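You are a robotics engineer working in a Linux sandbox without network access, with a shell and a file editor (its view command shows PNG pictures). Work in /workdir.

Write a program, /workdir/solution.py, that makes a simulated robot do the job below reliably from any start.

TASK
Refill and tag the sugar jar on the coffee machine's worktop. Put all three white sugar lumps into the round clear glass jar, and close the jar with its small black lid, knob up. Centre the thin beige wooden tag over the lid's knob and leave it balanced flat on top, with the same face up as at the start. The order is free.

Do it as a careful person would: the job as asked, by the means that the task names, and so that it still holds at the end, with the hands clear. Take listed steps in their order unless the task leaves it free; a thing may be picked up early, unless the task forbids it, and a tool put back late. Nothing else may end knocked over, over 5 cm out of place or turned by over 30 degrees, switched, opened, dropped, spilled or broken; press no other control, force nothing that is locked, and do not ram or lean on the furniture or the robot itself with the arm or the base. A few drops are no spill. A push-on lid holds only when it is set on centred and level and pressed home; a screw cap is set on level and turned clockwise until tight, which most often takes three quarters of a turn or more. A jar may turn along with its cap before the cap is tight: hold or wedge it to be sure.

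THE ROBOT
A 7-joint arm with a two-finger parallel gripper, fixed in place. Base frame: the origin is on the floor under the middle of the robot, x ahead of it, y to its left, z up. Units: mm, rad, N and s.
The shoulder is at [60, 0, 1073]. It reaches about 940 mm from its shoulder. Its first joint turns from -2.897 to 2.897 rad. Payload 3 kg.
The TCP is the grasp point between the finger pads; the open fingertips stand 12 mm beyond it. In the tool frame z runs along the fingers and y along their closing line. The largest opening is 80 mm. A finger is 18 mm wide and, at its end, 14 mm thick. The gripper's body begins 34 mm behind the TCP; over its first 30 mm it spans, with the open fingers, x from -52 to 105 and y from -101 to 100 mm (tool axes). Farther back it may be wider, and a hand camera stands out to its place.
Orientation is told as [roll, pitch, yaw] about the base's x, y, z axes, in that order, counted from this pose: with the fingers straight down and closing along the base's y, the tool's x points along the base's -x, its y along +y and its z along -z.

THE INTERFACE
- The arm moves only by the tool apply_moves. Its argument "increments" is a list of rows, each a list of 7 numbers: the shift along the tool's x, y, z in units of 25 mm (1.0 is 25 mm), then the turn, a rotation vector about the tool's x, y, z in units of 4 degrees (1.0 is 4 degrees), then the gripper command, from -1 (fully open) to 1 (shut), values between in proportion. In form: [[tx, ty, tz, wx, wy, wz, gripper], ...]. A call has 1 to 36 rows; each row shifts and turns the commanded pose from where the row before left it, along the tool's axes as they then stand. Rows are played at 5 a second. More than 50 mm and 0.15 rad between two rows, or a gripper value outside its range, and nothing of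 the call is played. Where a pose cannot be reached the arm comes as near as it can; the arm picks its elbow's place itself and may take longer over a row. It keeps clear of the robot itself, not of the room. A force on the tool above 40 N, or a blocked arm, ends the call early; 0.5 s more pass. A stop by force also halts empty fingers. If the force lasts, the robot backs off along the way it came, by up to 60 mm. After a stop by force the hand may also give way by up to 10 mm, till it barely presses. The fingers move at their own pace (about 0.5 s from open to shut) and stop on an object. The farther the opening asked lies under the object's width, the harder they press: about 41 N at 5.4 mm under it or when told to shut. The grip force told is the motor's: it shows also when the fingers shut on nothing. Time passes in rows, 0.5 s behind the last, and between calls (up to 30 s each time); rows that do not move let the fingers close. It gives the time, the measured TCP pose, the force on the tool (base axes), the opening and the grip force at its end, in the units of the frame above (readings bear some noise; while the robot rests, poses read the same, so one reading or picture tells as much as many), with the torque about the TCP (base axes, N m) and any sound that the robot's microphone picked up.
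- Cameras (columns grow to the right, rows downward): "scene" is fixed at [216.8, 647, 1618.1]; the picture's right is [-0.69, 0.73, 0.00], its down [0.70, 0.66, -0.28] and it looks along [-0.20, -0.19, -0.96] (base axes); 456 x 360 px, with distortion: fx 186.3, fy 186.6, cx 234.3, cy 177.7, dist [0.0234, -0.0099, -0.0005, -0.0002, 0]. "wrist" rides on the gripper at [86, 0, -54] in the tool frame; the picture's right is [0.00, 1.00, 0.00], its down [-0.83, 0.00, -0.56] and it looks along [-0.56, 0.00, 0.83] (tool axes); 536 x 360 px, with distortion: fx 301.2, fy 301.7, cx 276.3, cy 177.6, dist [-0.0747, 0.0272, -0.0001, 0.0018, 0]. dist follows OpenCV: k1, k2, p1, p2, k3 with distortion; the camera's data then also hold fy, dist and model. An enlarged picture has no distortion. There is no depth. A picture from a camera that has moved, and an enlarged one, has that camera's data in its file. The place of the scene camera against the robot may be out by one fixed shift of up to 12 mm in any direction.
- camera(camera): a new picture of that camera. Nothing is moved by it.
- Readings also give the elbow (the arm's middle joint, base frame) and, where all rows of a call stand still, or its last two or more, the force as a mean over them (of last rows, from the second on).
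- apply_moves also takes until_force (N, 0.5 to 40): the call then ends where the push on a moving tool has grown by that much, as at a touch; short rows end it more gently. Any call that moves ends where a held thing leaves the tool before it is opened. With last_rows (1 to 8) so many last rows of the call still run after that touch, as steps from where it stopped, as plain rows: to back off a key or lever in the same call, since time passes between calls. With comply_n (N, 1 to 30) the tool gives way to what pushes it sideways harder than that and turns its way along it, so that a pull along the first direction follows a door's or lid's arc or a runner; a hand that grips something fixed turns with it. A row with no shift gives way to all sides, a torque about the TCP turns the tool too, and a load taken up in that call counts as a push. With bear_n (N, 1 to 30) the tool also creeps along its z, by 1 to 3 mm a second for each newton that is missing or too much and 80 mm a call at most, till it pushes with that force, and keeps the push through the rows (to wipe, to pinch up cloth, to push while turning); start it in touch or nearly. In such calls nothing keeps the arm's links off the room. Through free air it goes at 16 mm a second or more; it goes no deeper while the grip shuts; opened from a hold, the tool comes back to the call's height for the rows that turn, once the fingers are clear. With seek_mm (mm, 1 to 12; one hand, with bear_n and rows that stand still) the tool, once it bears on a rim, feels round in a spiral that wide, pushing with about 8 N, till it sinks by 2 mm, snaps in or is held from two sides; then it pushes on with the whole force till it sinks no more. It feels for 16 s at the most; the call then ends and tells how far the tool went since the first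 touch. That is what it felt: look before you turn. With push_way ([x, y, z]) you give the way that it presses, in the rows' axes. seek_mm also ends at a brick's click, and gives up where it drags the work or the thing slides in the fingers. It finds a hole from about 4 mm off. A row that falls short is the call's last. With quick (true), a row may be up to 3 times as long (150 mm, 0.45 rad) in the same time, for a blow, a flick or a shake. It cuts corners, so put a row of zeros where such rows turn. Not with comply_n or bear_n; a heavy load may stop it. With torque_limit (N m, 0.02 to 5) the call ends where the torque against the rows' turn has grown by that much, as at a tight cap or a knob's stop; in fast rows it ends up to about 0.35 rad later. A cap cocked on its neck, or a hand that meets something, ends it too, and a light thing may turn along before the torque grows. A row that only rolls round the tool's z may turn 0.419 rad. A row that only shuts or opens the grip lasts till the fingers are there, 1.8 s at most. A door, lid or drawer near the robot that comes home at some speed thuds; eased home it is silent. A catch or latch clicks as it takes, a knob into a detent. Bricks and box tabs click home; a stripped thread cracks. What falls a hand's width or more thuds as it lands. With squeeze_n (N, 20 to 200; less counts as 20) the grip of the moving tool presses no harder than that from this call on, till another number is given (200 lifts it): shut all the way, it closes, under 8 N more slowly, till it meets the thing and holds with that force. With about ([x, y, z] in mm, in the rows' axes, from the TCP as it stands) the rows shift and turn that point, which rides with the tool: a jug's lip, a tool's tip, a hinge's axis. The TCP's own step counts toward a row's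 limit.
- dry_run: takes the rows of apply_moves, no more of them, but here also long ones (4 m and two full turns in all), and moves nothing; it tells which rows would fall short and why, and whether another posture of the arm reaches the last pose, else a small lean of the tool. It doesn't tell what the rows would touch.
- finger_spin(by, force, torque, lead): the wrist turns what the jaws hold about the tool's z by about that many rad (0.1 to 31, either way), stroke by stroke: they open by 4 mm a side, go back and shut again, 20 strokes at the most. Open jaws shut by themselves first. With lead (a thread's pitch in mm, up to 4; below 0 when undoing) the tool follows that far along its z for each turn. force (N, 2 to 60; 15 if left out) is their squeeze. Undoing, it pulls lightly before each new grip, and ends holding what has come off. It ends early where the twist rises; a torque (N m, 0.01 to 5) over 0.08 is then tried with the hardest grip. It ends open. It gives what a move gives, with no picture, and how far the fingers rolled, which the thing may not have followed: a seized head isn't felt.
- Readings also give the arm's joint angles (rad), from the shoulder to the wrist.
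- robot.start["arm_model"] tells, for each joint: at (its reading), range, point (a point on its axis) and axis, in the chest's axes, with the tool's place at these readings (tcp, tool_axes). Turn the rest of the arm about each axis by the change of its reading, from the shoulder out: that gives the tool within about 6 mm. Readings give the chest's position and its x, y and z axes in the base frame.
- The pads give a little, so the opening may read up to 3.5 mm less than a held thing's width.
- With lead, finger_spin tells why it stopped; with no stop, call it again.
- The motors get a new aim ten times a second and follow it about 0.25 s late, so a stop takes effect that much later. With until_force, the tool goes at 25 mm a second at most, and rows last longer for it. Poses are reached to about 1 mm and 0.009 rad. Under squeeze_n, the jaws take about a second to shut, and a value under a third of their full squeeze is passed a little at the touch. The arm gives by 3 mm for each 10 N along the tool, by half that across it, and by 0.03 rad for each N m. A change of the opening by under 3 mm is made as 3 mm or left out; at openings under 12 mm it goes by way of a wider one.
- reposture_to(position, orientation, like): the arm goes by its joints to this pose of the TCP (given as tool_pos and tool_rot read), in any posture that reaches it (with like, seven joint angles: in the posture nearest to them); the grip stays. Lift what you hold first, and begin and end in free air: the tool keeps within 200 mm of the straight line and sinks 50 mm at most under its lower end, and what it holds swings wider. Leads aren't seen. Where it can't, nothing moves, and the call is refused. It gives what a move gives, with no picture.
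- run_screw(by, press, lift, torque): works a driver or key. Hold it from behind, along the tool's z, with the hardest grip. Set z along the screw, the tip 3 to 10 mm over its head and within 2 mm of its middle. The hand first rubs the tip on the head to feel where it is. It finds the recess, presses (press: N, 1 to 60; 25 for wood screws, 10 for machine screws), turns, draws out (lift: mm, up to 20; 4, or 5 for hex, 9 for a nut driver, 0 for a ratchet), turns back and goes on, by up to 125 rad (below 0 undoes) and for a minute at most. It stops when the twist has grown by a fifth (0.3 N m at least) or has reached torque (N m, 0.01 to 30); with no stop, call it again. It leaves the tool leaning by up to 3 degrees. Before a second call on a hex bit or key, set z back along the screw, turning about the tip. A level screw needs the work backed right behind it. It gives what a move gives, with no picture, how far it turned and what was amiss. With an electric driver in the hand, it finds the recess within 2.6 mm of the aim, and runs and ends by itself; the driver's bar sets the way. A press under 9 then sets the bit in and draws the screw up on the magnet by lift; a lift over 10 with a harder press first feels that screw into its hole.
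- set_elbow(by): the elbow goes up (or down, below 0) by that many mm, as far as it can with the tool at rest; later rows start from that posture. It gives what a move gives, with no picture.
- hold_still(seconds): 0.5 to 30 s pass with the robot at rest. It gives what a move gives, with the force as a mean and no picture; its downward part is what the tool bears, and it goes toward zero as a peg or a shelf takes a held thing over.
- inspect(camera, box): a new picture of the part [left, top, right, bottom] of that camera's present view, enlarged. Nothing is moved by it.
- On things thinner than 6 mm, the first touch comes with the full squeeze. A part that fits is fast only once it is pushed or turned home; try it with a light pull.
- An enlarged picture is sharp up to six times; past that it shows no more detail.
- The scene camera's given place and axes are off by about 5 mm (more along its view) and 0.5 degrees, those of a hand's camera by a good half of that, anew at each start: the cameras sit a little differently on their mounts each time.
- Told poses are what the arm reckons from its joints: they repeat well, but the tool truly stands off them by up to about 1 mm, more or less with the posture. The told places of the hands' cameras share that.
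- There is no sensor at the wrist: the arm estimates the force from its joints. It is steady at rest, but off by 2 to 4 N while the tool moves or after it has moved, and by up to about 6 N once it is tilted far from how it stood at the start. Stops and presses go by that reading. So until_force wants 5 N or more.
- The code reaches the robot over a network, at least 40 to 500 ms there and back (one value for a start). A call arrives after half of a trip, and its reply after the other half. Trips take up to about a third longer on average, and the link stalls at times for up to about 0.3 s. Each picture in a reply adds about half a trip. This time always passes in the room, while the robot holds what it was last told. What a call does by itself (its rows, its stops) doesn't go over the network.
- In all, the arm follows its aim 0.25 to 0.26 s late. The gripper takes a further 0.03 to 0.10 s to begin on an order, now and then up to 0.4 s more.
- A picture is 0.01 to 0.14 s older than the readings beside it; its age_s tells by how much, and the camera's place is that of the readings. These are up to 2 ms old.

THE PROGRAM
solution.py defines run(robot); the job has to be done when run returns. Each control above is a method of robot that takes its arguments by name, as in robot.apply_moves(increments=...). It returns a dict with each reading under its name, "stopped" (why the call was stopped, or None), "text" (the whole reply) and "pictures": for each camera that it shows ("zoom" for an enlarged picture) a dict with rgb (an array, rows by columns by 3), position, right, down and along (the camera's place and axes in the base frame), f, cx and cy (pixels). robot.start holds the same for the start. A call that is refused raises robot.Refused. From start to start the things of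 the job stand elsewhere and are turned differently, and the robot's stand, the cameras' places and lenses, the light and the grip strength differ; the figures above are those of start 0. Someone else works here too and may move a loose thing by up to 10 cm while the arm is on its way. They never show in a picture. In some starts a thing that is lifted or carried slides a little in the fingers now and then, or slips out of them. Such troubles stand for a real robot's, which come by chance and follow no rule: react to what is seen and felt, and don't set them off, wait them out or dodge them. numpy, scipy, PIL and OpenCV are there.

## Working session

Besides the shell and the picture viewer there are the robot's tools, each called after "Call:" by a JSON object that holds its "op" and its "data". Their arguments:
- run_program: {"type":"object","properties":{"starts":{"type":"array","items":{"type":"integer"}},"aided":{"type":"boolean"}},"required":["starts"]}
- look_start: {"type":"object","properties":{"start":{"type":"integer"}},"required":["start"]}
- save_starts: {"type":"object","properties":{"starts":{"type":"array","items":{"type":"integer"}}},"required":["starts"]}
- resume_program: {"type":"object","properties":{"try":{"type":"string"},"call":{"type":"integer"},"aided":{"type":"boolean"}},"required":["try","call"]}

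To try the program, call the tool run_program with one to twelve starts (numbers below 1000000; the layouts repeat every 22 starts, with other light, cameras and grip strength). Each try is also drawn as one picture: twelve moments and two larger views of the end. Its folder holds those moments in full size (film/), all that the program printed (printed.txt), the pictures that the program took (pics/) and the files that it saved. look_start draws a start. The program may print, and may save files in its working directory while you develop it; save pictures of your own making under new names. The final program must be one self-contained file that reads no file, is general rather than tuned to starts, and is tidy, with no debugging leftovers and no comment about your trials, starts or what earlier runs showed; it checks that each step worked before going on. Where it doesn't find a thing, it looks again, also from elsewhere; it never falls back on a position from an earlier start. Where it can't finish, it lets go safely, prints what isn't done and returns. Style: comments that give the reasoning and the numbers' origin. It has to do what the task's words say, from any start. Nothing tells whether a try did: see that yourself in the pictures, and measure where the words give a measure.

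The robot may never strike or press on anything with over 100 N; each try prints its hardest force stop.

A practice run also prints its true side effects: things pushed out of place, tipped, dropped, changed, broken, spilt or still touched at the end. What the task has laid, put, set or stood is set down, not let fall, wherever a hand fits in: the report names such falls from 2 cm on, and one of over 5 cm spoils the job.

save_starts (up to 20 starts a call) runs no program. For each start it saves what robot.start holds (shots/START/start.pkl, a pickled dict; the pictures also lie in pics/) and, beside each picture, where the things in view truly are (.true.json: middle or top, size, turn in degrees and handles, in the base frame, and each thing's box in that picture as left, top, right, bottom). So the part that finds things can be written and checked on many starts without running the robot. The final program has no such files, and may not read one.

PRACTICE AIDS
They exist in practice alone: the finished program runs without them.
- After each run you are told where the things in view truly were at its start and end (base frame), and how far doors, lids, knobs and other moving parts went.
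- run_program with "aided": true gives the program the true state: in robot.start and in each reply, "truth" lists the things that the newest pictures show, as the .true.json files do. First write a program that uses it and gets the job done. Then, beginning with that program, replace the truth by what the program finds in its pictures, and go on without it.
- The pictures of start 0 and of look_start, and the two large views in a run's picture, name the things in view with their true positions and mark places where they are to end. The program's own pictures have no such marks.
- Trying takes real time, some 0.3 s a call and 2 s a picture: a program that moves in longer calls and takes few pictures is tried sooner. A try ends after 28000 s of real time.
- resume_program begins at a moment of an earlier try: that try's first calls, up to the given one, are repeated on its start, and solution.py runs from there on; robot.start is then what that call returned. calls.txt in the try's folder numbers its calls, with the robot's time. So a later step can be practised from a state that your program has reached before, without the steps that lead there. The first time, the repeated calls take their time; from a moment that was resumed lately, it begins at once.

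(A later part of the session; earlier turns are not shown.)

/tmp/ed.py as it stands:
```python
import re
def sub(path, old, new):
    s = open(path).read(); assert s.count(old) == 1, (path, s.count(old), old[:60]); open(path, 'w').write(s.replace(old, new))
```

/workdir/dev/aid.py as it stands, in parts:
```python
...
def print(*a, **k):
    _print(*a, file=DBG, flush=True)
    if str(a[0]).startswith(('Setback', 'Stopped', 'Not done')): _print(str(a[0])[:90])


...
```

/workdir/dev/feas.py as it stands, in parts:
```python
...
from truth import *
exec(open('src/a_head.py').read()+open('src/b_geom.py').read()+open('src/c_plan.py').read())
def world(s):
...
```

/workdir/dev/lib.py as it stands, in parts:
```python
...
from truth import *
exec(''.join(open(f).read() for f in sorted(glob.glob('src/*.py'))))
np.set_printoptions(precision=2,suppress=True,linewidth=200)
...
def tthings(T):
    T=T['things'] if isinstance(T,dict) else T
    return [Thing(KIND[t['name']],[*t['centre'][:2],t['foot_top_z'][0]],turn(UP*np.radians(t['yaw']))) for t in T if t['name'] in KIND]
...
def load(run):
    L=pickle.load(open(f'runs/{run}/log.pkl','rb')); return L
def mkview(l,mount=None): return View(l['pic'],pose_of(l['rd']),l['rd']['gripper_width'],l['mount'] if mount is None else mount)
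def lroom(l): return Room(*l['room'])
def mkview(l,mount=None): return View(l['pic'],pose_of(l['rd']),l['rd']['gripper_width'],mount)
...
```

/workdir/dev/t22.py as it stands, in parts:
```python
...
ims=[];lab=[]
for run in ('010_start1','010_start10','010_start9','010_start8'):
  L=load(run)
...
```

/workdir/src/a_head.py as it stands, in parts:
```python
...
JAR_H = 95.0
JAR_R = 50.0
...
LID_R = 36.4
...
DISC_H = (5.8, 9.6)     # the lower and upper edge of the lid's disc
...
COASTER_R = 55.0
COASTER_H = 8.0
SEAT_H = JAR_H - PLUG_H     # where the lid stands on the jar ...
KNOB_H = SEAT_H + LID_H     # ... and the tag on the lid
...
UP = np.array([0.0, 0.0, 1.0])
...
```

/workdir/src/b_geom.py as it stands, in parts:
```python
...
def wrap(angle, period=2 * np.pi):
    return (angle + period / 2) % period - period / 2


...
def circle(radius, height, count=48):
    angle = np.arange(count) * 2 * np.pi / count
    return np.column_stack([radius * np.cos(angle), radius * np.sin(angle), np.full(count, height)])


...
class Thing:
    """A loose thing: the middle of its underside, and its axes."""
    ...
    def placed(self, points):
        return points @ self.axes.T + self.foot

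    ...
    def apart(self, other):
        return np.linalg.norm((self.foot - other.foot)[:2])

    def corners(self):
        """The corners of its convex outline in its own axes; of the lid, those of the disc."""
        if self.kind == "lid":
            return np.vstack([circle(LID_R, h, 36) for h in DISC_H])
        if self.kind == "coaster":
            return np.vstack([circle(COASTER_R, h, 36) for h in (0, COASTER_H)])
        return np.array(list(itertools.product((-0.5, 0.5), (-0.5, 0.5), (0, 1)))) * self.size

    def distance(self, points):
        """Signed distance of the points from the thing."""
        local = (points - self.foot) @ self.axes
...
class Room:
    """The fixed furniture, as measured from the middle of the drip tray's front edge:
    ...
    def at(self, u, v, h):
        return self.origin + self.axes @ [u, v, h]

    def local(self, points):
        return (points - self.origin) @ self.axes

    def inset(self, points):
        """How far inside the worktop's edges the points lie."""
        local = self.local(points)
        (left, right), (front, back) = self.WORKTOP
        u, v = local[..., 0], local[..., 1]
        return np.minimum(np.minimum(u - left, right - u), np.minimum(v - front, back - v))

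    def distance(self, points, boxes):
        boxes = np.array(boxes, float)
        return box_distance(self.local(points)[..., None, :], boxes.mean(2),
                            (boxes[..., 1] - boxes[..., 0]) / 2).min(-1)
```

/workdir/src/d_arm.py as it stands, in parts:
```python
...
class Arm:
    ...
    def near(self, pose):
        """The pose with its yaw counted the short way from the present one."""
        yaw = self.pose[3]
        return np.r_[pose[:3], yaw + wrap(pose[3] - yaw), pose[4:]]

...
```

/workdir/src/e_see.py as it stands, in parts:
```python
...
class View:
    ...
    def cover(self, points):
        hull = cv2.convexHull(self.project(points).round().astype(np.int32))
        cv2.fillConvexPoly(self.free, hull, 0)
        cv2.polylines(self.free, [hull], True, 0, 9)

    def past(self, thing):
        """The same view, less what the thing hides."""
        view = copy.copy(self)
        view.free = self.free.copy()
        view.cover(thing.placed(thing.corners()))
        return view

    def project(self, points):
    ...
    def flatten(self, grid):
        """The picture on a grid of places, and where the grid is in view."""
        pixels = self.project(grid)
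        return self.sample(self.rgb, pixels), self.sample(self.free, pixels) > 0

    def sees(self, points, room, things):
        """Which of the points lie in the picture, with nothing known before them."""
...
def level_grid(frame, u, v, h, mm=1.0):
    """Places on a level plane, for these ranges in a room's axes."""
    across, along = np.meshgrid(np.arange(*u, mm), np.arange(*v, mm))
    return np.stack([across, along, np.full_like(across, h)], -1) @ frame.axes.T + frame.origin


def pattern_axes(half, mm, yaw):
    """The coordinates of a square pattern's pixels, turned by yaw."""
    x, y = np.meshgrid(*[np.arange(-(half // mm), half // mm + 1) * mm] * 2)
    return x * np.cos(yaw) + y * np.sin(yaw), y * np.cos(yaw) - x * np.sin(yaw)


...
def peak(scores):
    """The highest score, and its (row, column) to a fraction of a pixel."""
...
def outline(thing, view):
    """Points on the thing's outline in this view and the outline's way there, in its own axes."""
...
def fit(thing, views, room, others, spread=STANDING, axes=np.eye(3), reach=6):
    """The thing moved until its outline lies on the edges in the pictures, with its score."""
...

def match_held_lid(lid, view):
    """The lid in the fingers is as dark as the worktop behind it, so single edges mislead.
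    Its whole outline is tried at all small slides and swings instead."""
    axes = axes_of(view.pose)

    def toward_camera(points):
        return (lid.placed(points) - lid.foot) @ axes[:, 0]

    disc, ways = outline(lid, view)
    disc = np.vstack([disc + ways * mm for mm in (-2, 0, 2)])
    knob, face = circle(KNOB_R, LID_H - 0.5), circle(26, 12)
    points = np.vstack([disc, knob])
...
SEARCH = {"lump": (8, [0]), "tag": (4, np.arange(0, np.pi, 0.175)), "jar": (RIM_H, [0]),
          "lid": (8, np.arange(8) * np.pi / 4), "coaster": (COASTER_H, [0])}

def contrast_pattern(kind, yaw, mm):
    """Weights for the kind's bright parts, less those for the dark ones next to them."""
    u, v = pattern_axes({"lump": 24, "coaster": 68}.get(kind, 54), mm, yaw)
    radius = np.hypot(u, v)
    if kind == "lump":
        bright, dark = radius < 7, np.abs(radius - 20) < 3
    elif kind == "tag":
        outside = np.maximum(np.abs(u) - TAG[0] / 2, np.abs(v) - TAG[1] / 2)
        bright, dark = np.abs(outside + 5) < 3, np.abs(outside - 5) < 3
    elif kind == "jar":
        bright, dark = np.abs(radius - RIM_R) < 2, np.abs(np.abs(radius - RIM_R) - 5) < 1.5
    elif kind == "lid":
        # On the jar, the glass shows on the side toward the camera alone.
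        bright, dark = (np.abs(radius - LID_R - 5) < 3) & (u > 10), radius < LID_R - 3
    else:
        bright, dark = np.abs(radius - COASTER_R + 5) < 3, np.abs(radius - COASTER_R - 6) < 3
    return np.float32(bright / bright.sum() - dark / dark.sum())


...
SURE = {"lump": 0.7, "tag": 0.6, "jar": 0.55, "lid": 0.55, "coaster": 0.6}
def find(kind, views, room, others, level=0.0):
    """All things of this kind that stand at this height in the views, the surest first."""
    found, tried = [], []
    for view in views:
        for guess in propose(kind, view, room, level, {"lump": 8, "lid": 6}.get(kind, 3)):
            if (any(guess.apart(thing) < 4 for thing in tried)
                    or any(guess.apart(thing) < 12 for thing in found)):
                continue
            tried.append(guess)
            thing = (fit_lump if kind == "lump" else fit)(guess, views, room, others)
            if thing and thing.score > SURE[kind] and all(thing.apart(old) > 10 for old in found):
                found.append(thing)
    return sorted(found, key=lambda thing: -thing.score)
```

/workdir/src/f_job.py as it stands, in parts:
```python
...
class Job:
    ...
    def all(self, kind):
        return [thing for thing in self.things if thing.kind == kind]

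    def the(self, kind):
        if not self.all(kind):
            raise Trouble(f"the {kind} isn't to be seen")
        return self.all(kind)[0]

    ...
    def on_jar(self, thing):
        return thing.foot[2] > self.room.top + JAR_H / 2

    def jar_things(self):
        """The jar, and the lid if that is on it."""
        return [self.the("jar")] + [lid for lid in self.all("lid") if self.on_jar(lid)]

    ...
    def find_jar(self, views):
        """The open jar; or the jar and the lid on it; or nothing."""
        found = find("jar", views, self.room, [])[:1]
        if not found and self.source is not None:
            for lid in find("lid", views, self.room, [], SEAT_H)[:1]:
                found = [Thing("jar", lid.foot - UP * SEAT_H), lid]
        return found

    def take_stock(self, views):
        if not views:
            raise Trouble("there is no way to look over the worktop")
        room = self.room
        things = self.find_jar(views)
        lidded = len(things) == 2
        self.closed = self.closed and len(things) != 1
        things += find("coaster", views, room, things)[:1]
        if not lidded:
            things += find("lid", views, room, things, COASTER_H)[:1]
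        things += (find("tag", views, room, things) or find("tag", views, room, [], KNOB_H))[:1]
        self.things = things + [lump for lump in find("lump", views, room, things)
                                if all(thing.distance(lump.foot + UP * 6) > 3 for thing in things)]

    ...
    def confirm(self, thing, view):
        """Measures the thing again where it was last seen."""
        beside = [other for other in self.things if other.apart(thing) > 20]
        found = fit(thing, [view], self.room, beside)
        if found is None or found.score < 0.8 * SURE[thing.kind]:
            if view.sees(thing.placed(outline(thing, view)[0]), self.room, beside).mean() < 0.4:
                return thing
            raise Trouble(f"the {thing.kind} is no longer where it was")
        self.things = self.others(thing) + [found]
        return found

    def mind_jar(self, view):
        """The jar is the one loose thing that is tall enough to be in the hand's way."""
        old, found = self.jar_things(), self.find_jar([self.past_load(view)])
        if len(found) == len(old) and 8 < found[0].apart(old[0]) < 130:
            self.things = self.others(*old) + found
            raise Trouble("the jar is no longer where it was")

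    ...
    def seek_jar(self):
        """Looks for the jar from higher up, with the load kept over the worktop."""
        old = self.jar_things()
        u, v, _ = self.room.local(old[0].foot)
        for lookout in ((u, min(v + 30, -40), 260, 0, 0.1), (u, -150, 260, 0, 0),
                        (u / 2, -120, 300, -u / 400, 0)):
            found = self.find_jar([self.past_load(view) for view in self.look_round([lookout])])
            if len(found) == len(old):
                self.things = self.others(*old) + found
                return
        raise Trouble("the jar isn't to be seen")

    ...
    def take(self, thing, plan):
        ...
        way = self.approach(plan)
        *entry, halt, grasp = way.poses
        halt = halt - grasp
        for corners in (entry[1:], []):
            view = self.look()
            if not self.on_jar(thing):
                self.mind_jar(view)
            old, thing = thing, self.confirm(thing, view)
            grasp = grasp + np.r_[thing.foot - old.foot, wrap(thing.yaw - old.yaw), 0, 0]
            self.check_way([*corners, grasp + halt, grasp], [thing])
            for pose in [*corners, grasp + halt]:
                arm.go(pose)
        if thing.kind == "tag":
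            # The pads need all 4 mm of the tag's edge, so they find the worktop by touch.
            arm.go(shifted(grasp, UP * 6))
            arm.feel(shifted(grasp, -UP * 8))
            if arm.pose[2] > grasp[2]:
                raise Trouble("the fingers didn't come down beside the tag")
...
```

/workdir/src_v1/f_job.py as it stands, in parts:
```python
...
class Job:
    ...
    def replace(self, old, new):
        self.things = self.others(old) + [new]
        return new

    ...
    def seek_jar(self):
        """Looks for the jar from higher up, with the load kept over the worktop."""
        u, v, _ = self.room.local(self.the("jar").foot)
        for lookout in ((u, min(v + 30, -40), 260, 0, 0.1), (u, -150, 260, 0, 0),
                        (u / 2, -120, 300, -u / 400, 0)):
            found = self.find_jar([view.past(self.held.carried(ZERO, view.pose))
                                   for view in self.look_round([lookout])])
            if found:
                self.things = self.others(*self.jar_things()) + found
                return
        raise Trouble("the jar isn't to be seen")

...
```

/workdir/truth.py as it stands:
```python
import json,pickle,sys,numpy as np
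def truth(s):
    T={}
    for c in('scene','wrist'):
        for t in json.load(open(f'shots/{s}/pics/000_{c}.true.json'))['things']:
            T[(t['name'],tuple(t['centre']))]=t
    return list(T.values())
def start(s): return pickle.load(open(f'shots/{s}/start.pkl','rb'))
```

View /tmp/a.png

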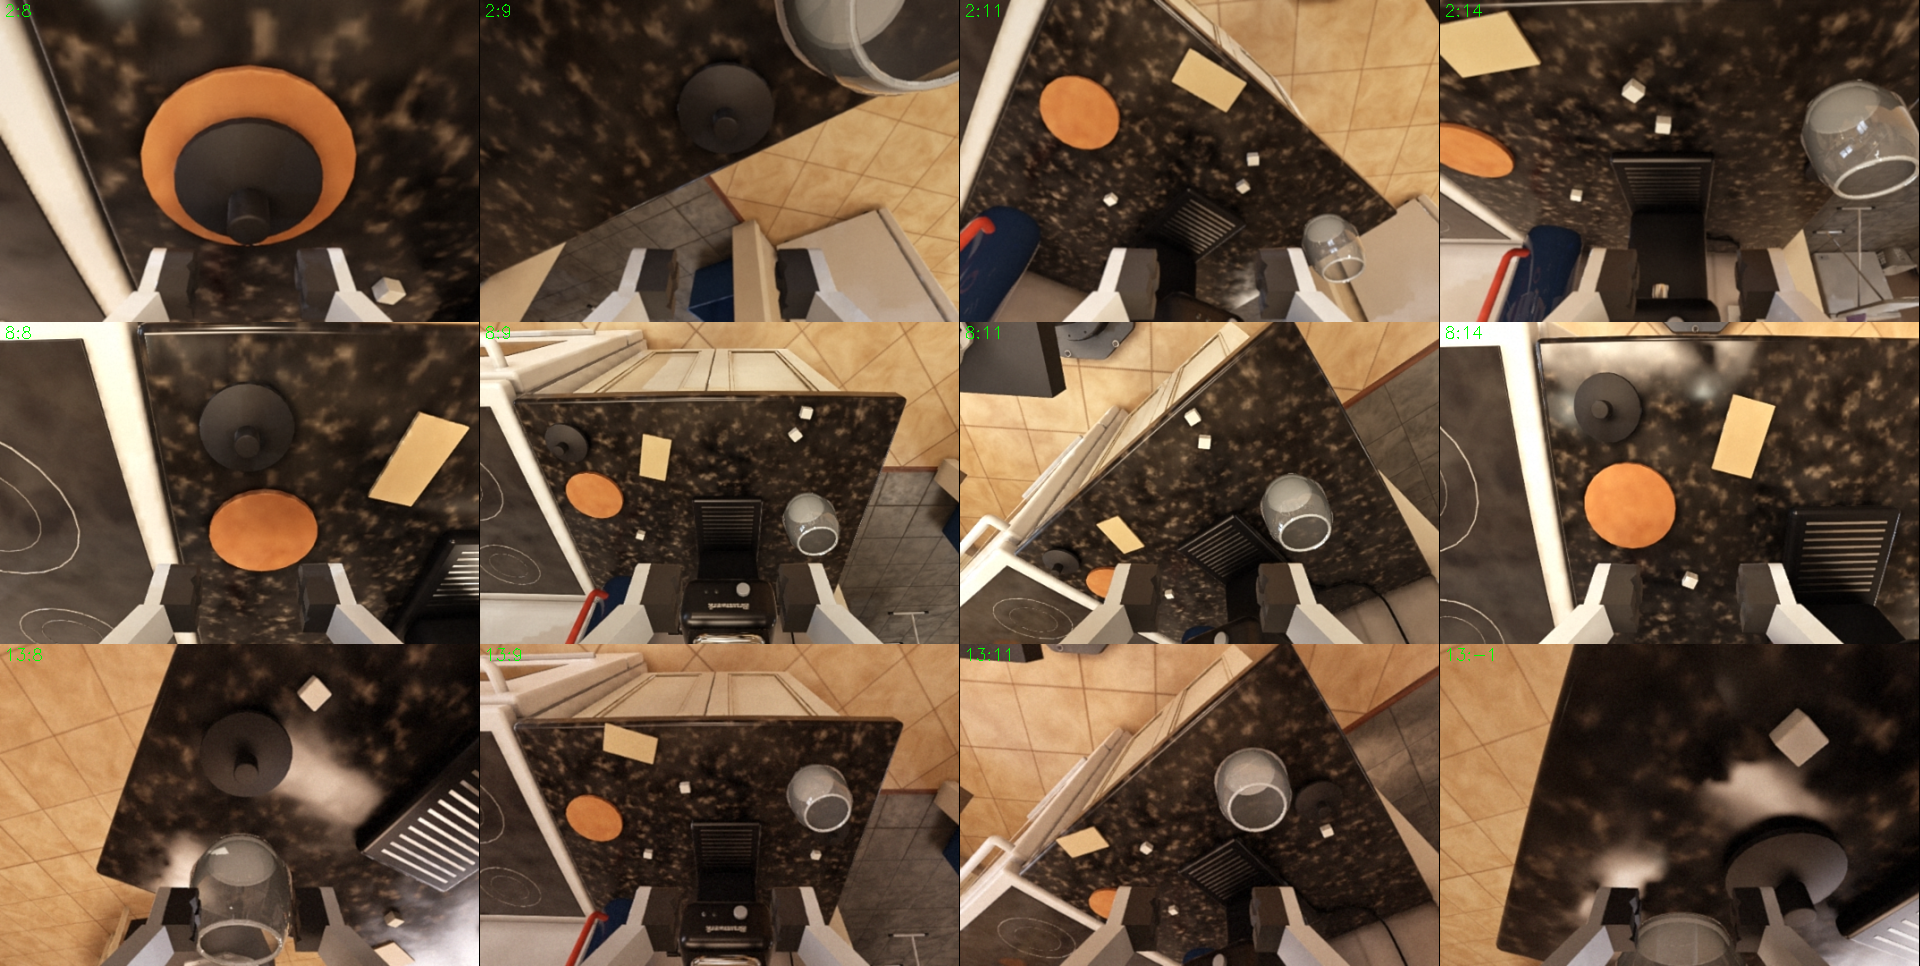

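```bash
cd /workdir && cat > dev/t23.py <<'E'
exec(open('dev/lib.py').read())
def evidence(view, grid, mm, blur=1.2, a=1.0):
    rgb, seen = view.flatten(grid)
    seen = cv2.erode(np.uint8(seen), np.ones((5, 5), np.uint8)).astype(np.float32)
    image = cv2.GaussianBlur(np.log(rgb + 20), (0, 0), blur / mm)
    dx, dy = (cv2.Sobel(image, -1, *o) / 8 / mm for o in ((1, 0), (0, 1)))
    u, v = pattern_axes(42, mm, 0); r = np.hypot(u, v); ang = np.arctan2(v, u)
    ring = np.clip(1 - np.abs(r - LID_R) / mm, 0, 1); face = (r > 17) & (r < LID_R - 4)
    def tot(im, k): return cv2.filter2D(im * seen, -1, np.float32(k), borderType=cv2.BORDER_CONSTANT)
    one = np.ones_like(seen); edge = 0
    def soft(g): return np.log(np.sqrt((g ** 2).mean(2)).clip(0, CAP) + FLOOR)
    for w in np.arange(8) * np.pi / 8:
        edge += tot(soft(dx * np.float32(np.cos(w)) + dy * np.float32(np.sin(w))), ring * (np.abs(wrap(ang - w, np.pi)) <= np.pi / 16))
    n = tot(one, ring); m = tot(one, face)
    edge = edge / np.maximum(n, 1)
    inner = tot(soft(np.hypot(dx, dy) * 0.7), face) / np.maximum(m, 1)
    hue = (image[..., 0] - image[..., 2]); out = (r > LID_R + 3) & (r < 42)
    h = tot(hue, out) / np.maximum(tot(one, out), 1) - tot(hue, face) / np.maximum(m, 1)
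    bright = tot(image.mean(2), face) / np.maximum(m, 1)
    return edge - inner, h, bright, np.minimum(n / ring.sum(), m / face.sum())
CAP, FLOOR = 0.05, 0.002
if __name__=='__main__':
  for run in ('011_start2','011_start8','011_start13','011_start19'):
    L=load(run)
    for i,l in enumerate(L):
        if l['mount'] is None: continue
        room=lroom(l); v=mkview(l,l['mount']); T=[Thing(*t) for t in l['things']]
        for t in T:
            if t.kind=='jar': v.cover(t.placed(np.vstack([circle(JAR_R,5),circle(JAR_R,70),circle(36,95)])))
        lid=[t for t in tthings(l['truth']) if t.kind=='lid']
        lev=0 if not lid else round(room.local(lid[0].foot)[2]/8)*8
        g=level_grid(room,(-350,400),(-250,300),lev+DISC_H[1],1.5)
        e,h,b,n=evidence(v,g,1.5); ok=(n>.6)&(room.inset(g)>20)&(room.distance(g,[Room.TRAY])>20)&(b<np.log(110))
        S=np.where(ok,e+h.clip(-.15,.15)*2,-9)
        d=np.linalg.norm((g-lid[0].foot)[...,:2],axis=2) if lid else np.full(S.shape,99)
        F=np.where(d>8,S,-9); k=np.unravel_index(F.argmax(),F.shape); s=f'false {F.max():.2f} e{e[k]:.2f} h{h[k]:.2f} b{np.exp(b[k])-20:.0f} {room.local(g[k])[:2].round()}'
        Tm=np.where(d<=8,S,-9); k=np.unravel_index(Tm.argmax(),F.shape)
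        if Tm.max()>-9: s+=f' | true {Tm.max():.2f} e{e[k]:.2f} h{h[k]:.2f} b{np.exp(b[k])-20:.0f} n{n[k]:.1f} d{d[k]:.1f} dist {np.linalg.norm(v.place-g[k]):.0f} lev{lev}'
        if Tm.max()>-9 or F.max()>.6: print(run[9:],i,s)
E
python3 dev/t23.py
```

```text
2 6 false 1.41 e1.11 h0.49 b41 [254.  -7.] | true 1.65 e1.35 h0.52 b44 n1.0 d0.9 dist 542 lev8
2 7 false 1.04 e0.74 h0.24 b31 [278. 269.] | true 1.85 e1.55 h0.74 b42 n1.0 d0.9 dist 197 lev8
2 8 false 0.71 e0.41 h0.29 b36 [259.   8.] | true 1.67 e1.37 h0.72 b37 n1.0 d0.8 dist 132 lev8
2 9 false 0.66 e0.46 h0.10 b31 [-244.   36.] | true 1.76 e1.59 h0.09 b35 n1.0 d0.4 dist 206 lev0
2 10 false 0.77 e0.63 h0.07 b25 [-245. -133.]
2 11 false 1.20 e0.90 h0.34 b30 [265. 276.]
2 12 false 1.07 e0.77 h0.27 b29 [253. 278.] | true 1.21 e1.04 h0.08 b29 n0.6 d2.6 dist 448 lev0
2 13 false 0.86 e0.67 h0.10 b29 [-248. -127.] | true 1.66 e1.44 h0.11 b31 n0.6 d0.4 dist 339 lev0
2 14 false 1.24 e0.94 h0.28 b29 [264. 272.]
2 15 false 0.68 e0.38 h0.19 b28 [236.  86.]
2 16 false 0.74 e0.53 h0.10 b35 [-244.   36.] | true 1.78 e1.60 h0.09 b39 n1.0 d0.4 dist 205 lev0
2 17 false 0.64 e0.45 h0.10 b25 [-240.   41.] | true 1.47 e1.26 h0.11 b27 n1.0 d0.4 dist 132 lev0
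2 18 false 0.90 e0.69 h0.11 b32 [-238. -134.] | true 1.65 e1.48 h0.09 b41 n1.0 d0.2 dist 204 lev0
2 19 false 0.81 e0.66 h0.07 b25 [-245. -132.] | true 1.46 e1.29 h0.08 b32 n1.0 d0.2 dist 458 lev0
2 20 false 1.27 e0.97 h0.39 b29 [274. 280.] | true 1.59 e1.50 h0.04 b33 n1.0 d0.2 dist 472 lev0
2 21 false 1.13 e0.83 h0.22 b26 [254. 278.] | true 1.70 e1.54 h0.08 b48 n1.0 d0.2 dist 395 lev0
2 22 false 0.84 e0.67 h0.09 b27 [-248. -130.] | true 1.58 e1.46 h0.06 b44 n1.0 d0.2 dist 305 lev0
2 23 false 1.23 e0.93 h0.28 b29 [238. 278.] | true 1.64 e1.54 h0.05 b33 n1.0 d0.2 dist 267 lev0
2 24 false 0.63 e0.33 h0.15 b24 [235.  89.]
2 25 false 1.00 e0.74 h0.13 b29 [-238. -134.] | true 1.65 e1.50 h0.08 b36 n1.0 d0.2 dist 206 lev0
2 26 false 0.49 e0.32 h0.08 b29 [ -77. -121.] | true 1.28 e1.13 h0.08 b30 n1.0 d1.4 dist 132 lev0
2 27 false 0.69 e0.39 h0.17 b29 [204.  68.] | true 1.72 e1.47 h0.12 b45 n1.0 d0.6 dist 206 lev0
2 28 false 0.83 e0.69 h0.07 b26 [-244. -134.] | true 1.83 e1.61 h0.11 b49 n1.0 d0.6 dist 496 lev0
2 29 false 1.24 e0.94 h0.37 b31 [271. 278.] | true 1.72 e1.52 h0.10 b41 n1.0 d1.1 dist 389 lev0
2 30 false 0.97 e0.67 h0.23 b26 [247. 278.] | true 1.71 e1.53 h0.09 b51 n0.7 d1.1 dist 533 lev0
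2 31 false 0.91 e0.73 h0.09 b28 [-247. -128.]
2 32 false 1.17 e0.87 h0.28 b27 [240. 275.] | true 1.47 e1.35 h0.06 b48 n1.0 d1.2 dist 340 lev0
2 33 false 0.67 e0.37 h0.20 b23 [236.  83.] | true 1.84 e1.60 h0.12 b47 n1.0 d0.6 dist 304 lev0
2 34 false 0.71 e0.41 h0.17 b29 [204.  68.] | true 1.73 e1.48 h0.13 b44 n1.0 d0.6 dist 205 lev0
8 6 false 1.04 e0.74 h0.23 b31 [277. 275.] | true 1.81 e1.51 h0.77 b41 n1.0 d1.1 dist 200 lev8
8 7 false 0.72 e0.42 h0.54 b37 [259.  -8.] | true 1.64 e1.34 h0.76 b35 n1.0 d0.5 dist 134 lev8
8 8 false 0.54 e0.33 h0.11 b33 [295. -88.] | true 1.59 e1.37 h0.11 b45 n1.0 d1.5 dist 209 lev0
8 9 false 0.64 e0.34 h0.29 b37 [301. 270.] | true 1.69 e1.53 h0.08 b54 n1.0 d1.6 dist 531 lev0
8 10 false 1.25 e0.95 h0.36 b31 [266. 276.] | true 1.75 e1.55 h0.10 b51 n0.9 d1.6 dist 365 lev0
8 11 false 0.87 e0.57 h0.21 b27 [259. 278.] | true 1.49 e1.34 h0.08 b54 n1.0 d3.0 dist 623 lev0
8 13 false 1.24 e0.94 h0.29 b31 [238. 275.]
8 14 false 0.74 e0.44 h0.15 b24 [235.  88.] | true 1.70 e1.64 h0.03 b63 n1.0 d1.6 dist 306 lev0
8 15 false 0.53 e0.29 h0.12 b33 [293. -86.] | true 1.58 e1.35 h0.12 b45 n1.0 d1.6 dist 209 lev0
8 16 false 0.61 e0.31 h0.16 b23 [295. -91.] | true 1.35 e1.13 h0.11 b32 n1.0 d0.9 dist 134 lev0
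8 17 false 0.64 e0.41 h0.11 b44 [193.  59.] | true 1.52 e1.36 h0.08 b44 n1.0 d0.6 dist 207 lev0
8 18 false 0.65 e0.35 h0.29 b41 [301. 270.] | true 1.55 e1.41 h0.07 b47 n1.0 d1.0 dist 470 lev0
8 19 false 1.19 e0.89 h0.34 b31 [259. 278.] | true 1.72 e1.58 h0.07 b44 n1.0 d1.4 dist 416 lev0
8 20 false 0.95 e0.65 h0.21 b25 [252. 276.] | true 1.52 e1.32 h0.10 b53 n1.0 d1.0 dist 465 lev0
8 21 false 0.67 e0.50 h0.08 b51 [ 47. -77.] | true 1.66 e1.55 h0.06 b54 n1.0 d1.4 dist 366 lev0
8 22 false 1.24 e0.94 h0.28 b28 [239. 273.] | true 1.43 e1.36 h0.04 b48 n1.0 d0.6 dist 294 lev0
8 23 false 0.65 e0.48 h0.09 b45 [ 49. -82.] | true 1.78 e1.58 h0.10 b49 n1.0 d1.4 dist 333 lev0
8 24 false 0.67 e0.45 h0.11 b42 [193.  59.] | true 1.52 e1.36 h0.08 b42 n1.0 d1.0 dist 207 lev0
8 25 false 0.52 e0.22 h0.16 b54 [175.  35.] | true 1.28 e1.15 h0.06 b32 n1.0 d0.6 dist 134 lev0
8 26 false 0.59 e0.46 h0.06 b55 [187.  59.] | true 1.51 e1.38 h0.06 b45 n1.0 d1.0 dist 210 lev0
8 27 false 0.71 e0.41 h0.29 b38 [301. 270.] | true 1.60 e1.50 h0.05 b41 n1.0 d2.2 dist 462 lev0
8 28 false 1.19 e0.89 h0.37 b29 [271. 278.] | true 1.68 e1.57 h0.06 b44 n1.0 d0.9 dist 456 lev0
8 29 false 0.88 e0.58 h0.25 b29 [247. 276.] | true 1.63 e1.49 h0.07 b58 n1.0 d1.0 dist 415 lev0
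8 30 false 0.70 e0.58 h0.06 b52 [-41. -92.] | true 1.53 e1.39 h0.07 b55 n1.0 d1.0 dist 320 lev0
8 31 false 1.22 e0.92 h0.29 b28 [239. 275.] | true 1.65 e1.57 h0.04 b43 n1.0 d1.0 dist 275 lev0
8 32 false 1.02 e0.82 h0.10 b46 [-38. -95.] | true 1.68 e1.66 h0.01 b53 n0.6 d1.0 dist 378 lev0
8 33 false 0.72 e0.67 h0.03 b69 [274. 182.] | true 1.48 e1.36 h0.06 b42 n1.0 d1.0 dist 208 lev0
13 6 false 0.97 e0.67 h0.31 b29 [277. 272.] | true 1.73 e1.43 h0.75 b38 n1.0 d0.7 dist 206 lev8
13 7 false 0.67 e0.37 h0.52 b34 [264.  -7.] | true 1.60 e1.30 h0.75 b31 n1.0 d0.7 dist 139 lev8
13 8 false 0.73 e0.53 h0.10 b27 [-172.  115.] | true 1.60 e1.59 h0.01 b46 n1.0 d0.6 dist 214 lev0
13 10 false 1.16 e0.86 h0.37 b28 [276. 285.]
13 11 false 0.68 e0.38 h0.18 b22 [250. 280.] | true 1.08 e0.98 h0.05 b32 n0.8 d0.9 dist 449 lev0
13 12 false 0.51 e0.45 h0.03 b30 [171. 178.] | true 1.25 e1.18 h0.04 b29 n0.9 d0.9 dist 342 lev0
13 13 false 1.02 e0.72 h0.24 b22 [242. 275.]
13 14 false 0.63 e0.37 h0.13 b21 [202.  67.]
13 15 false 0.63 e0.44 h0.10 b27 [-170.  115.] | true 1.57 e1.55 h0.01 b47 n1.0 d0.9 dist 211 lev0
13 16 false 0.68 e0.67 h0.00 b46 [-137.   34.] | true 1.32 e1.35 h-0.01 b50 n0.6 d2.6 dist 177 lev0
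19 6 false 0.89 e0.59 h0.24 b23 [278. 270.] | true 1.79 e1.49 h0.76 b35 n1.0 d0.7 dist 210 lev8
19 7 false 0.77 e0.47 h0.54 b29 [262.  -7.] | true 1.69 e1.39 h0.80 b26 n1.0 d0.7 dist 141 lev8
19 8 false 0.67 e0.37 h0.15 b27 [199.  61.] | true 1.44 e1.28 h0.08 b36 n1.0 d1.4 dist 217 lev0
19 9 false 0.61 e0.49 h0.06 b49 [ 207. -128.] | true 1.43 e1.29 h0.07 b50 n1.0 d0.9 dist 505 lev0
19 10 false 1.05 e0.75 h0.31 b22 [253. 282.] | true 1.34 e1.15 h0.09 b41 n1.0 d0.9 dist 368 lev0
19 11 false 0.77 e0.47 h0.16 b20 [250. 276.] | true 1.11 e1.00 h0.06 b48 n1.0 d1.3 dist 573 lev0
19 12 false 0.69 e0.80 h-0.06 b88 [103. -80.]
19 13 false 1.00 e0.70 h0.30 b20 [264. 273.]
19 14 false 0.55 e0.63 h-0.04 b88 [116. -68.] | true 1.45 e1.48 h-0.02 b43 n1.0 d1.3 dist 302 lev0
19 15 false 0.69 e0.39 h0.15 b29 [199.  61.] | true 1.48 e1.32 h0.08 b38 n1.0 d1.4 dist 215 lev0
19 16 false 0.69 e0.51 h0.09 b22 [210. -87.] | true 1.27 e1.16 h0.06 b31 n1.0 d0.9 dist 141 lev0
19 17 false 0.55 e0.45 h0.05 b35 [-232. -106.] | true 1.55 e1.45 h0.05 b36 n1.0 d0.9 dist 218 lev0
19 18 false 0.62 e0.49 h0.06 b31 [-241.  -92.] | true 1.60 e1.52 h0.04 b33 n1.0 d0.9 dist 524 lev0
19 19 false 1.05 e0.75 h0.36 b19 [271. 280.] | true 1.22 e1.11 h0.06 b31 n1.0 d0.6 dist 594 lev0
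19 20 false 0.79 e0.51 h0.14 b19 [250. 276.] | true 1.58 e1.47 h0.05 b35 n1.0 d0.9 dist 385 lev0
19 21 false 0.71 e0.82 h-0.06 b89 [103. -82.] | true 1.67 e1.56 h0.05 b37 n1.0 d0.9 dist 311 lev0
19 22 false 0.92 e0.62 h0.30 b18 [236. 278.] | true 1.31 e1.35 h-0.02 b32 n0.8 d1.4 dist 351 lev0
19 24 false 0.56 e0.44 h0.06 b32 [-250. -134.] | true 1.51 e1.41 h0.05 b38 n1.0 d0.9 dist 213 lev0
19 25 false 0.57 e0.45 h0.06 b26 [-232. -106.] | true 1.27 e1.19 h0.04 b27 n1.0 d0.9 dist 141 lev0
```

```bash
cd /workdir && cat > /tmp/e2.py <<'E'
exec(open('/tmp/ed.py').read())
J='src/f_job.py'; S='src/e_see.py'
sub(S,'''def match_held_lid(lid, view):
    """The lid in the fingers is as dark as the worktop behind it, so single edges mislead.
    Its whole outline is tried at all small slides and swings instead."""
''','''def lid_scores(view, grid, mm):
    """The lid is as dark as the worktop, so single edges mislead. It is told by a smooth face
    within a round edge: for each place, the edge's steepness over the face's, as a logarithm."""
    rgb, seen = view.flatten(grid)
    seen = cv2.erode(np.float32(seen), np.ones((5, 5), np.uint8))
    image = cv2.GaussianBlur(np.log(rgb + 20), (0, 0), 1.2 / mm)
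    along_u, along_v = (cv2.Sobel(image, -1, *way) / 8 / mm for way in ((1, 0), (0, 1)))
    u, v = pattern_axes(40, mm, 0)
    radius = np.hypot(u, v)
    edge = np.clip(1 - np.abs(radius - LID_R) / mm, 0, 1)
    face = np.abs(radius - 25) < 8

    def total(values, pattern):
        return cv2.filter2D(np.float32(values * seen), -1, np.float32(pattern / pattern.sum()),
                            borderType=cv2.BORDER_CONSTANT)

    def steepness(slope):
        # The limits keep the grain, and a short piece of a bright edge, from counting for much.
        return np.log(np.sqrt((slope ** 2).mean(2)).clip(max=0.05) + 0.002)

    outer = np.mean([total(steepness(along_u * np.cos(way) + along_v * np.sin(way)),
                           edge * (np.abs(wrap(np.arctan2(v, u) - way, np.pi)) < np.pi / 16))
                     for way in np.arange(8) * np.pi / 8], axis=0)
    inner = total(steepness(np.hypot(along_u, along_v) * 0.7), face)
    edge_seen, face_seen = total(1, edge).clip(0.01), total(1, face).clip(0.01)
    dark = total(rgb.mean(2), face) < 90 * face_seen
    return (outer / edge_seen - inner / face_seen) * (dark & (edge_seen > 0.6) & (face_seen > 0.6))


def find_lid(views, room, level, near=None):
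    """The lid, standing at this height anywhere or else within 10 mm of a thing, as a list."""
    ranges, mm = [(-330, 385), (-230, 300)], 1.5
    if near is not None:
        ranges, mm = [(middle - 52, middle + 52) for middle in room.local(near.foot)[:2]], 0.75
    grid = level_grid(room, *ranges, level + DISC_H[1], mm)
    scores = np.max([lid_scores(view, grid, mm) for view in views], axis=0)
    feet = grid - UP * (level + DISC_H[1])
    scores *= (room.inset(feet) > 0) & (room.distance(feet, [Room.TRAY] + Room.AROUND) > 15)
    if near is not None:
        scores *= np.linalg.norm((feet - near.foot)[..., :2], axis=2) < 10
    score, (row, column) = peak(scores)
    lid = Thing("lid", room.at(ranges[0][0] + column * mm, ranges[1][0] + row * mm, level))
    lid.score = score
    # The lid scores from 1.0 to 1.7, other things up to 0.8.
    return [lid] if score > 0.92 else []


def match_held_lid(lid, view):
    """The lid in the fingers, from its whole outline tried at all small slides and swings."""
''')
E
python3 /tmp/e2.py; cat > dev/t24.py <<'E'
exec(open('dev/lib.py').read().replace("glob.glob('src/*.py'))))","glob.glob('src/*.py'))).replace('score > 0.92','score > 0'))"))
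import collections
R=collections.defaultdict(list)
for run in sys.argv[1:]:
    L=load(run)
    for i,l in enumerate(L):
        if l['mount'] is None or l['held']: continue
        if run=='010_start8' and i>32: break
        room=lroom(l); v=mkview(l,l['mount']); lid=[t for t in tthings(l['truth']) if t.kind=='lid']
        lev=None if not lid else room.local(lid[0].foot)[2]
        for level in (4,SEAT_H):
            for f in find_lid([v],room,level):
                true=lid and abs(lev-level)<8 and f.apart(lid[0])<9
                if true:
                    g=find_lid([v],room,0 if lev<4 else 8 if lev<12 else SEAT_H,f)[0]
                    R['true',level,round(lev/8)].append((round(f.score,2),round(g.score,2),round(g.apart(lid[0]),1),run[4:],i))
                else: R['false',level].append((round(f.score,2),room.local(f.foot)[:2].round().tolist(),run[4:],i))
for k,x in R.items():
    x=sorted(x,reverse=k[0]=='false'); print(k,len(x),str(x[:7]).replace('np.float64','').replace('np.float32',''))
    if k[0]=='true': print('   coarse',np.percentile([a[0] for a in x],[0,10,50,100]),'fine',np.percentile([a[1] for a in x],[0,10,50,100]),'err',np.percentile([a[2] for a in x],[50,90,100]))
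E
time (python3 dev/t24.py 011_start2 011_start8 011_start13 011_start19 > /tmp/s1.txt & python3 dev/t24.py 010_start1 010_start10 010_start9 010_start8 > /tmp/s2.txt; wait); cat /tmp/s1.txt /tmp/s2.txt
```

```text
('false', 4) 25 [((1.87), [-193.0, 118.0], 'start8', 9), ((1.85), [-193.0, 118.0], 'start8', 27), ((1.84), [-193.0, 117.0], 'start8', 18), ((1.77), [-252.0, -15.0], 'start2', 10), ((1.76), [-190.0, -20.0], 'start13', 9), ((1.75), [-251.0, -15.0], 'start2', 28), ((1.74), [-252.0, -15.0], 'start2', 19)]
('false', 89.0) 77 [((1.12), [-153.0, 35.0], 'start8', 9), ((1.11), [-151.0, 35.0], 'start8', 18), ((1.11), [-153.0, 35.0], 'start8', 27), ((1.02), [-223.0, 281.0], 'start8', 20), ((0.99), [-223.0, 23.0], 'start19', 11), ((0.98), [-224.0, 286.0], 'start19', 20), ((0.98), [-227.0, 279.0], 'start2', 30)]
('true', 4, 1) 8 [((1.22), (1.28), (1.2), 'start13', 7), ((1.23), (1.33), (0.5), 'start8', 7), ((1.31), (1.37), (0.6), 'start2', 8), ((1.39), (1.37), (0.8), 'start19', 7), ((1.44), (1.38), (1.0), 'start13', 6), ((1.5), (1.43), (0.8), 'start19', 6), ((1.52), (1.49), (1.1), 'start8', 6)]
   coarse [1.22 1.23 1.42 1.57] fine [1.28 1.32 1.38 1.53] err [0.8  1.13 1.2 ]
('true', 4, 0) 55 [((0.92), (1.17), (0.9), 'start8', 16), ((0.92), (1.2), (0.3), 'start8', 25), ((0.96), (1.25), (0.4), 'start19', 25), ((1.0), (1.18), (0.5), 'start19', 16), ((1.03), (1.16), (1.5), 'start2', 26), ((1.05), (1.02), (0.7), 'start13', 11), ((1.06), (1.05), (0.6), 'start19', 19)]
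   coarse [0.92 1.05 1.34 1.64] fine [1.02 1.18 1.43 1.67] err [0.7  1.26 2.4 ]
('false', 4) 73 [((1.91), [-222.0, -25.0], 'start1', 33), ((1.79), [-217.0, -42.0], 'start10', 24), ((1.78), [-217.0, -42.0], 'start10', 21), ((1.76), [-193.0, 117.0], 'start8', 21), ((1.67), [-193.0, 117.0], 'start8', 27), ((1.67), [-221.0, -24.0], 'start1', 23), ((1.42), [-237.0, -4.0], 'start1', 11)]
('false', 89.0) 63 [((1.02), [255.0, -167.0], 'start8', 29), ((1.0), [257.0, -164.0], 'start10', 26), ((1.0), [-224.0, 284.0], 'start8', 23), ((0.99), [260.0, -165.0], 'start9', 22), ((0.99), [-223.0, 284.0], 'start1', 30), ((0.98), [-272.0, -17.0], 'start10', 24), ((0.96), [252.0, 157.0], 'start10', 22)]
('true', 4, 1) 30 [((1.17), (1.16), (3.5), 'start1', 25), ((1.2), (1.25), (3.2), 'start9', 24), ((1.25), (1.34), (0.7), 'start8', 25), ((1.27), (1.2), (2.0), 'start1', 17), ((1.28), (1.37), (1.4), 'start1', 27), ((1.29), (1.36), (0.7), 'start8', 31), ((1.33), (1.39), (1.5), 'start1', 32)]
   coarse [1.17 1.27 1.46 1.58] fine [1.16 1.29 1.41 1.54] err [1.4  2.75 3.5 ]
('true', 89.0, 11) 15 [((1.16), (1.22), (1.3), 'start10', 32), ((1.17), (1.21), (1.2), 'start1', 41), ((1.21), (1.28), (1.3), 'start9', 28), ((1.3), (1.28), (1.2), 'start1', 45), ((1.35), (1.34), (1.0), 'start1', 49), ((1.39), (1.44), (1.8), 'start10', 37), ((1.4), (1.37), (1.4), 'start1', 47)]
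   coarse [1.16 1.19 1.4  1.6 ] fine [1.21 1.24 1.43 1.6 ] err [1.2  1.76 1.9 ]
real	1m15.637s
user	2m5.042s
sys	0m15.529s
```

```bash
cd /workdir && cat > /tmp/e3.py <<'E'
exec(open('/tmp/ed.py').read())
J='src/f_job.py'; S='src/e_see.py'; G='src/b_geom.py'
sub(G,'''        if self.kind == "coaster":
            return np.vstack([circle(COASTER_R, h, 36) for h in (0, COASTER_H)])
''','''        if self.kind == "coaster":
            return np.vstack([circle(COASTER_R, h, 36) for h in (0, COASTER_H)])
        if self.kind == "jar":
            return np.vstack([circle(JAR_R - 8, 0), circle(JAR_R, 25), circle(JAR_R, 70),
                              circle(LID_R, JAR_H)])
''')
sub(S,'''          "lid": (8, np.arange(8) * np.pi / 4), "coaster": (COASTER_H, [0])}''','''          "coaster": (COASTER_H, [0])}''')
sub(S,'''    elif kind == "lid":
        # On the jar, the glass shows on the side toward the camera alone.
        bright, dark = (np.abs(radius - LID_R - 5) < 3) & (u > 10), radius < LID_R - 3
''','')
sub(S,'{"lump": 8, "lid": 6}.get(kind, 3)','8 if kind == "lump" else 3')
sub(S,'''    def past(self, thing):
        """The same view, less what the thing hides."""
        view = copy.copy(self)
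        view.free = self.free.copy()
        view.cover(thing.placed(thing.corners()))
        return view
''','''    def past(self, *things):
        """The same view, less what the things hide."""
        view = copy.copy(self)
        view.free = self.free.copy()
        for thing in things:
            points = thing.placed(thing.corners())
            if ((points - self.place) @ self.axes[:, 2]).min() > 5:
                view.cover(points)
        return view
''')
sub(J,'''        """The open jar; or the jar and the lid on it; or nothing."""
        found = find("jar", views, self.room, [])[:1]
        if not found and self.source is not None:
            for lid in find("lid", views, self.room, [], SEAT_H)[:1]:
                found = [Thing("jar", lid.foot - UP * SEAT_H), lid]
        return found
''','''        """The open jar; or, if it was last seen closed, the jar and its lid; or nothing."""
        if any(map(self.on_jar, self.all("lid"))):
            return self.find_closed_jar(views)
        return find("jar", views, self.room, [])[:1]

    def find_closed_jar(self, views):
        for lid in find_lid(views, self.room, SEAT_H):
            lid = fit(lid, views, self.room, [])    # the glass has to show round it
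            if lid and lid.score > SURE["lid"]:
                return [Thing("jar", lid.foot - UP * SEAT_H), lid]
        return []
''')
sub(J,'''        things = self.find_jar(views)
        lidded = len(things) == 2
        self.closed = self.closed and len(things) != 1
        things += find("coaster", views, room, things)[:1]
        if not lidded:
            things += find("lid", views, room, things, COASTER_H)[:1]
        things += (find("tag", views, room, things) or find("tag", views, room, [], KNOB_H))[:1]
''','''        jars = find("jar", views, room, [])[:1]
        self.closed = self.closed and not jars      # a lid that sits right hides the rim
        coasters = find("coaster", views, room, jars)[:1]
        lids, beside_jar = [], [view.past(*jars) for view in views]
        for lid in [] if self.closed else find_lid(beside_jar, room, COASTER_H / 2):
            bare = any(lid.apart(coaster) > COASTER_R for coaster in coasters)
            lids = find_lid(beside_jar, room, 0 if bare else COASTER_H, lid)
        things = (jars + lids if jars and lids else self.find_closed_jar(views) or jars + lids)
        tags = (find("tag", views, room, things) or find("tag", views, room, [], KNOB_H))[:1]
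        if not things and any(map(self.on_jar, tags)):      # the tag hides the lid
            things = self.jar_things()
        things += coasters + tags
''')
sub(J,'''        found = fit(thing, [view], self.room, beside)
        if found is None or found.score < 0.8 * SURE[thing.kind]:
            if view.sees(thing.placed(outline(thing, view)[0]), self.room, beside).mean() < 0.4:
''','''        if thing.kind == "lid" and not self.on_jar(thing):
            level = thing.foot[2] - self.room.top
            found, = find_lid([view.past(self.the("jar"))], self.room, level, thing) or [None]
        else:
            found = fit(thing, [view], self.room, beside)
        if found is None or found.score < 0.8 * SURE[thing.kind]:
            if view.sees(thing.placed(outline(thing, view)[0]), self.room, beside).mean() < 0.7:
''')
sub(J,'if len(found) == len(old) and 8 < found[0].apart(old[0]) < 130:','if found and 8 < found[0].apart(old[0]) < 130:')
sub(J,'''            if len(found) == len(old):
                self.things''','''            if found:
                self.things''')
sub(J,'''            grasp = grasp + np.r_[thing.foot - old.foot, wrap(thing.yaw - old.yaw), 0, 0]
''','''            spin = 0 if thing.kind == "lid" else wrap(thing.yaw - old.yaw)
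            grasp = grasp + np.r_[thing.foot - old.foot, spin, 0, 0]
''')
E
python3 /tmp/e3.py; cat > dev/t25.py <<'E'
# replay take_stock on logged survey views
exec(open('dev/lib.py').read())
class R: pass
def job(s): r=R(); r.start=start(s); return Job(r)
for run in sys.argv[1:]:
    L=load(run); j=job(int(run.split('start')[1])%22); groups=[]; prev=-9
    for i,l in enumerate(L):
        if l['tag'].startswith('look_round') and l['mount'] is not None and not l['held']:
            if i!=prev+1 or len(groups[-1])==3: groups.append([])
            groups[-1].append(i); prev=i
    for g in groups:
        l=L[g[0]]; j.room=room=lroom(l); j.closed=l['closed']; j.things=[Thing(*t) for t in l['things']]; t0=time.time()
        j.take_stock([mkview(L[i],L[i]['mount']) for i in g]); T=[t for i in g for t in tthings(L[i]['truth'])]; out=[]
        for t in j.things:
            if t.kind=='coaster': out.append('C'); continue
            e=min([np.linalg.norm(t.foot-x.foot) for x in T if x.kind==t.kind] or [999]); out.append(f'{t.kind}:{e:.0f}'+(f'!!!{room.local(t.foot).round()}{t.score:.2f}' if e>5 else ''))
        print(run,g,' '.join(out),f'{time.time()-t0:.1f}s')
E
time (python3 dev/t25.py 011_start2 011_start8 011_start13 011_start19 > /tmp/s1.txt & python3 dev/t25.py 010_start1 010_start10 010_start9  > /tmp/s2.txt; wait); cat /tmp/s1.txt /tmp/s2.txt
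```

```text
011_start2 [6] jar:1 lid:1 C tag:1 lump:0 lump:0 lump:1 1.4s
011_start2 [10, 11, 12] jar:1 lid:2 C tag:0 lump:0 lump:1 lump:0 3.8s
011_start2 [13, 14, 15] jar:1 lid:1 C tag:0 lump:0 lump:0 lump:0 3.8s
011_start2 [19, 20, 21] jar:1 lid:1 C tag:0 lump:1 lump:1 lump:0 3.6s
011_start2 [22, 23, 24] jar:0 lid:1 C tag:0 lump:0 lump:0 lump:0 3.5s
011_start2 [28, 29, 30] jar:1 lid:1 C tag:0 lump:0 lump:0 lump:0 3.6s
011_start2 [31, 32, 33] jar:1 lid:0 C tag:0 lump:0 lump:0 lump:0 4.0s
011_start8 [9, 10, 11] jar:2 lid:1 C tag:1 lump:1 lump:1 lump:2 3.4s
011_start8 [12, 13, 14] jar:1 lid:1 C tag:1 lump:1 lump:1 lump:2 4.6s
011_start8 [18, 19, 20] jar:1 lid:1 C tag:1 lump:1 lump:1 lump:2 3.7s
011_start8 [21, 22, 23] jar:1 lid:1 C tag:1 lump:1 lump:1 lump:2 4.6s
011_start8 [27, 28, 29] jar:1 lid:1 C tag:1 lump:1 lump:1 lump:2 3.7s
011_start8 [30, 31, 32] jar:1 lid:0 C tag:1 lump:1 lump:1 lump:2 4.1s
011_start13 [9, 10, 11] jar:1 lid:1 C tag:1 lump:2 lump:1 lump:2 3.7s
011_start13 [12, 13, 14] jar:1 lid:1 C tag:1 lump:1 lump:2 lump:1 3.1s
011_start19 [9, 10, 11] jar:1 lid:1 C tag:0 lump:1 lump:1 lump:1 3.4s
011_start19 [12, 13, 14] jar:1 lid:1 C tag:1 lump:0 lump:0 lump:0 4.6s
011_start19 [18, 19, 20] jar:1 lid:1 C tag:0 lump:1 lump:1 lump:1 4.5s
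011_start19 [21, 22, 23] jar:1 lid:1 C tag:1 lump:1 lump:1 lump:1 4.5s
010_start1 [11] jar:1 lid:2 C tag:1 lump:1 lump:1 1.2s
010_start1 [17] jar:1 lid:2 C tag:1 lump:1 1.3s
010_start1 [23, 24, 25] jar:1 lid:2 C tag:1 4.1s
010_start1 [28, 29, 30] jar:1 lid:1 C tag:1 4.0s
010_start1 [33, 34, 35] jar:1 lid:2 C tag:1 lump:109!!![-234.   15.   -0.]0.83 4.6s
010_start1 [43, 44, 45] jar:1 lid:1 C tag:1 3.8s
010_start1 [47, 48, 49] jar:1 lid:1 C tag:1 3.7s
010_start1 [56] jar:2 lid:2 C tag:1 1.2s
010_start10 [21, 22, 23] jar:1 lid:1 C tag:1 4.2s
010_start10 [24, 25, 26] jar:1 lid:1 C tag:1 4.5s
010_start10 [35, 36, 37] jar:1 lid:1 C tag:1 3.8s
010_start10 [40, 41, 42] jar:1 lid:1 C tag:1 3.6s
010_start10 [45, 46, 47] jar:1 lid:1 C tag:1 3.7s
010_start10 [48] jar:1 lid:1 C tag:1 1.2s
010_start10 [55] jar:1 lid:1 C tag:0 1.0s
010_start9 [20, 21, 22] jar:1 lid:2 C tag:1 3.4s
010_start9 [35] jar:1 lid:1 C tag:2 1.2s
real	1m11.794s
user	1m57.217s
sys	0m4.447s
```

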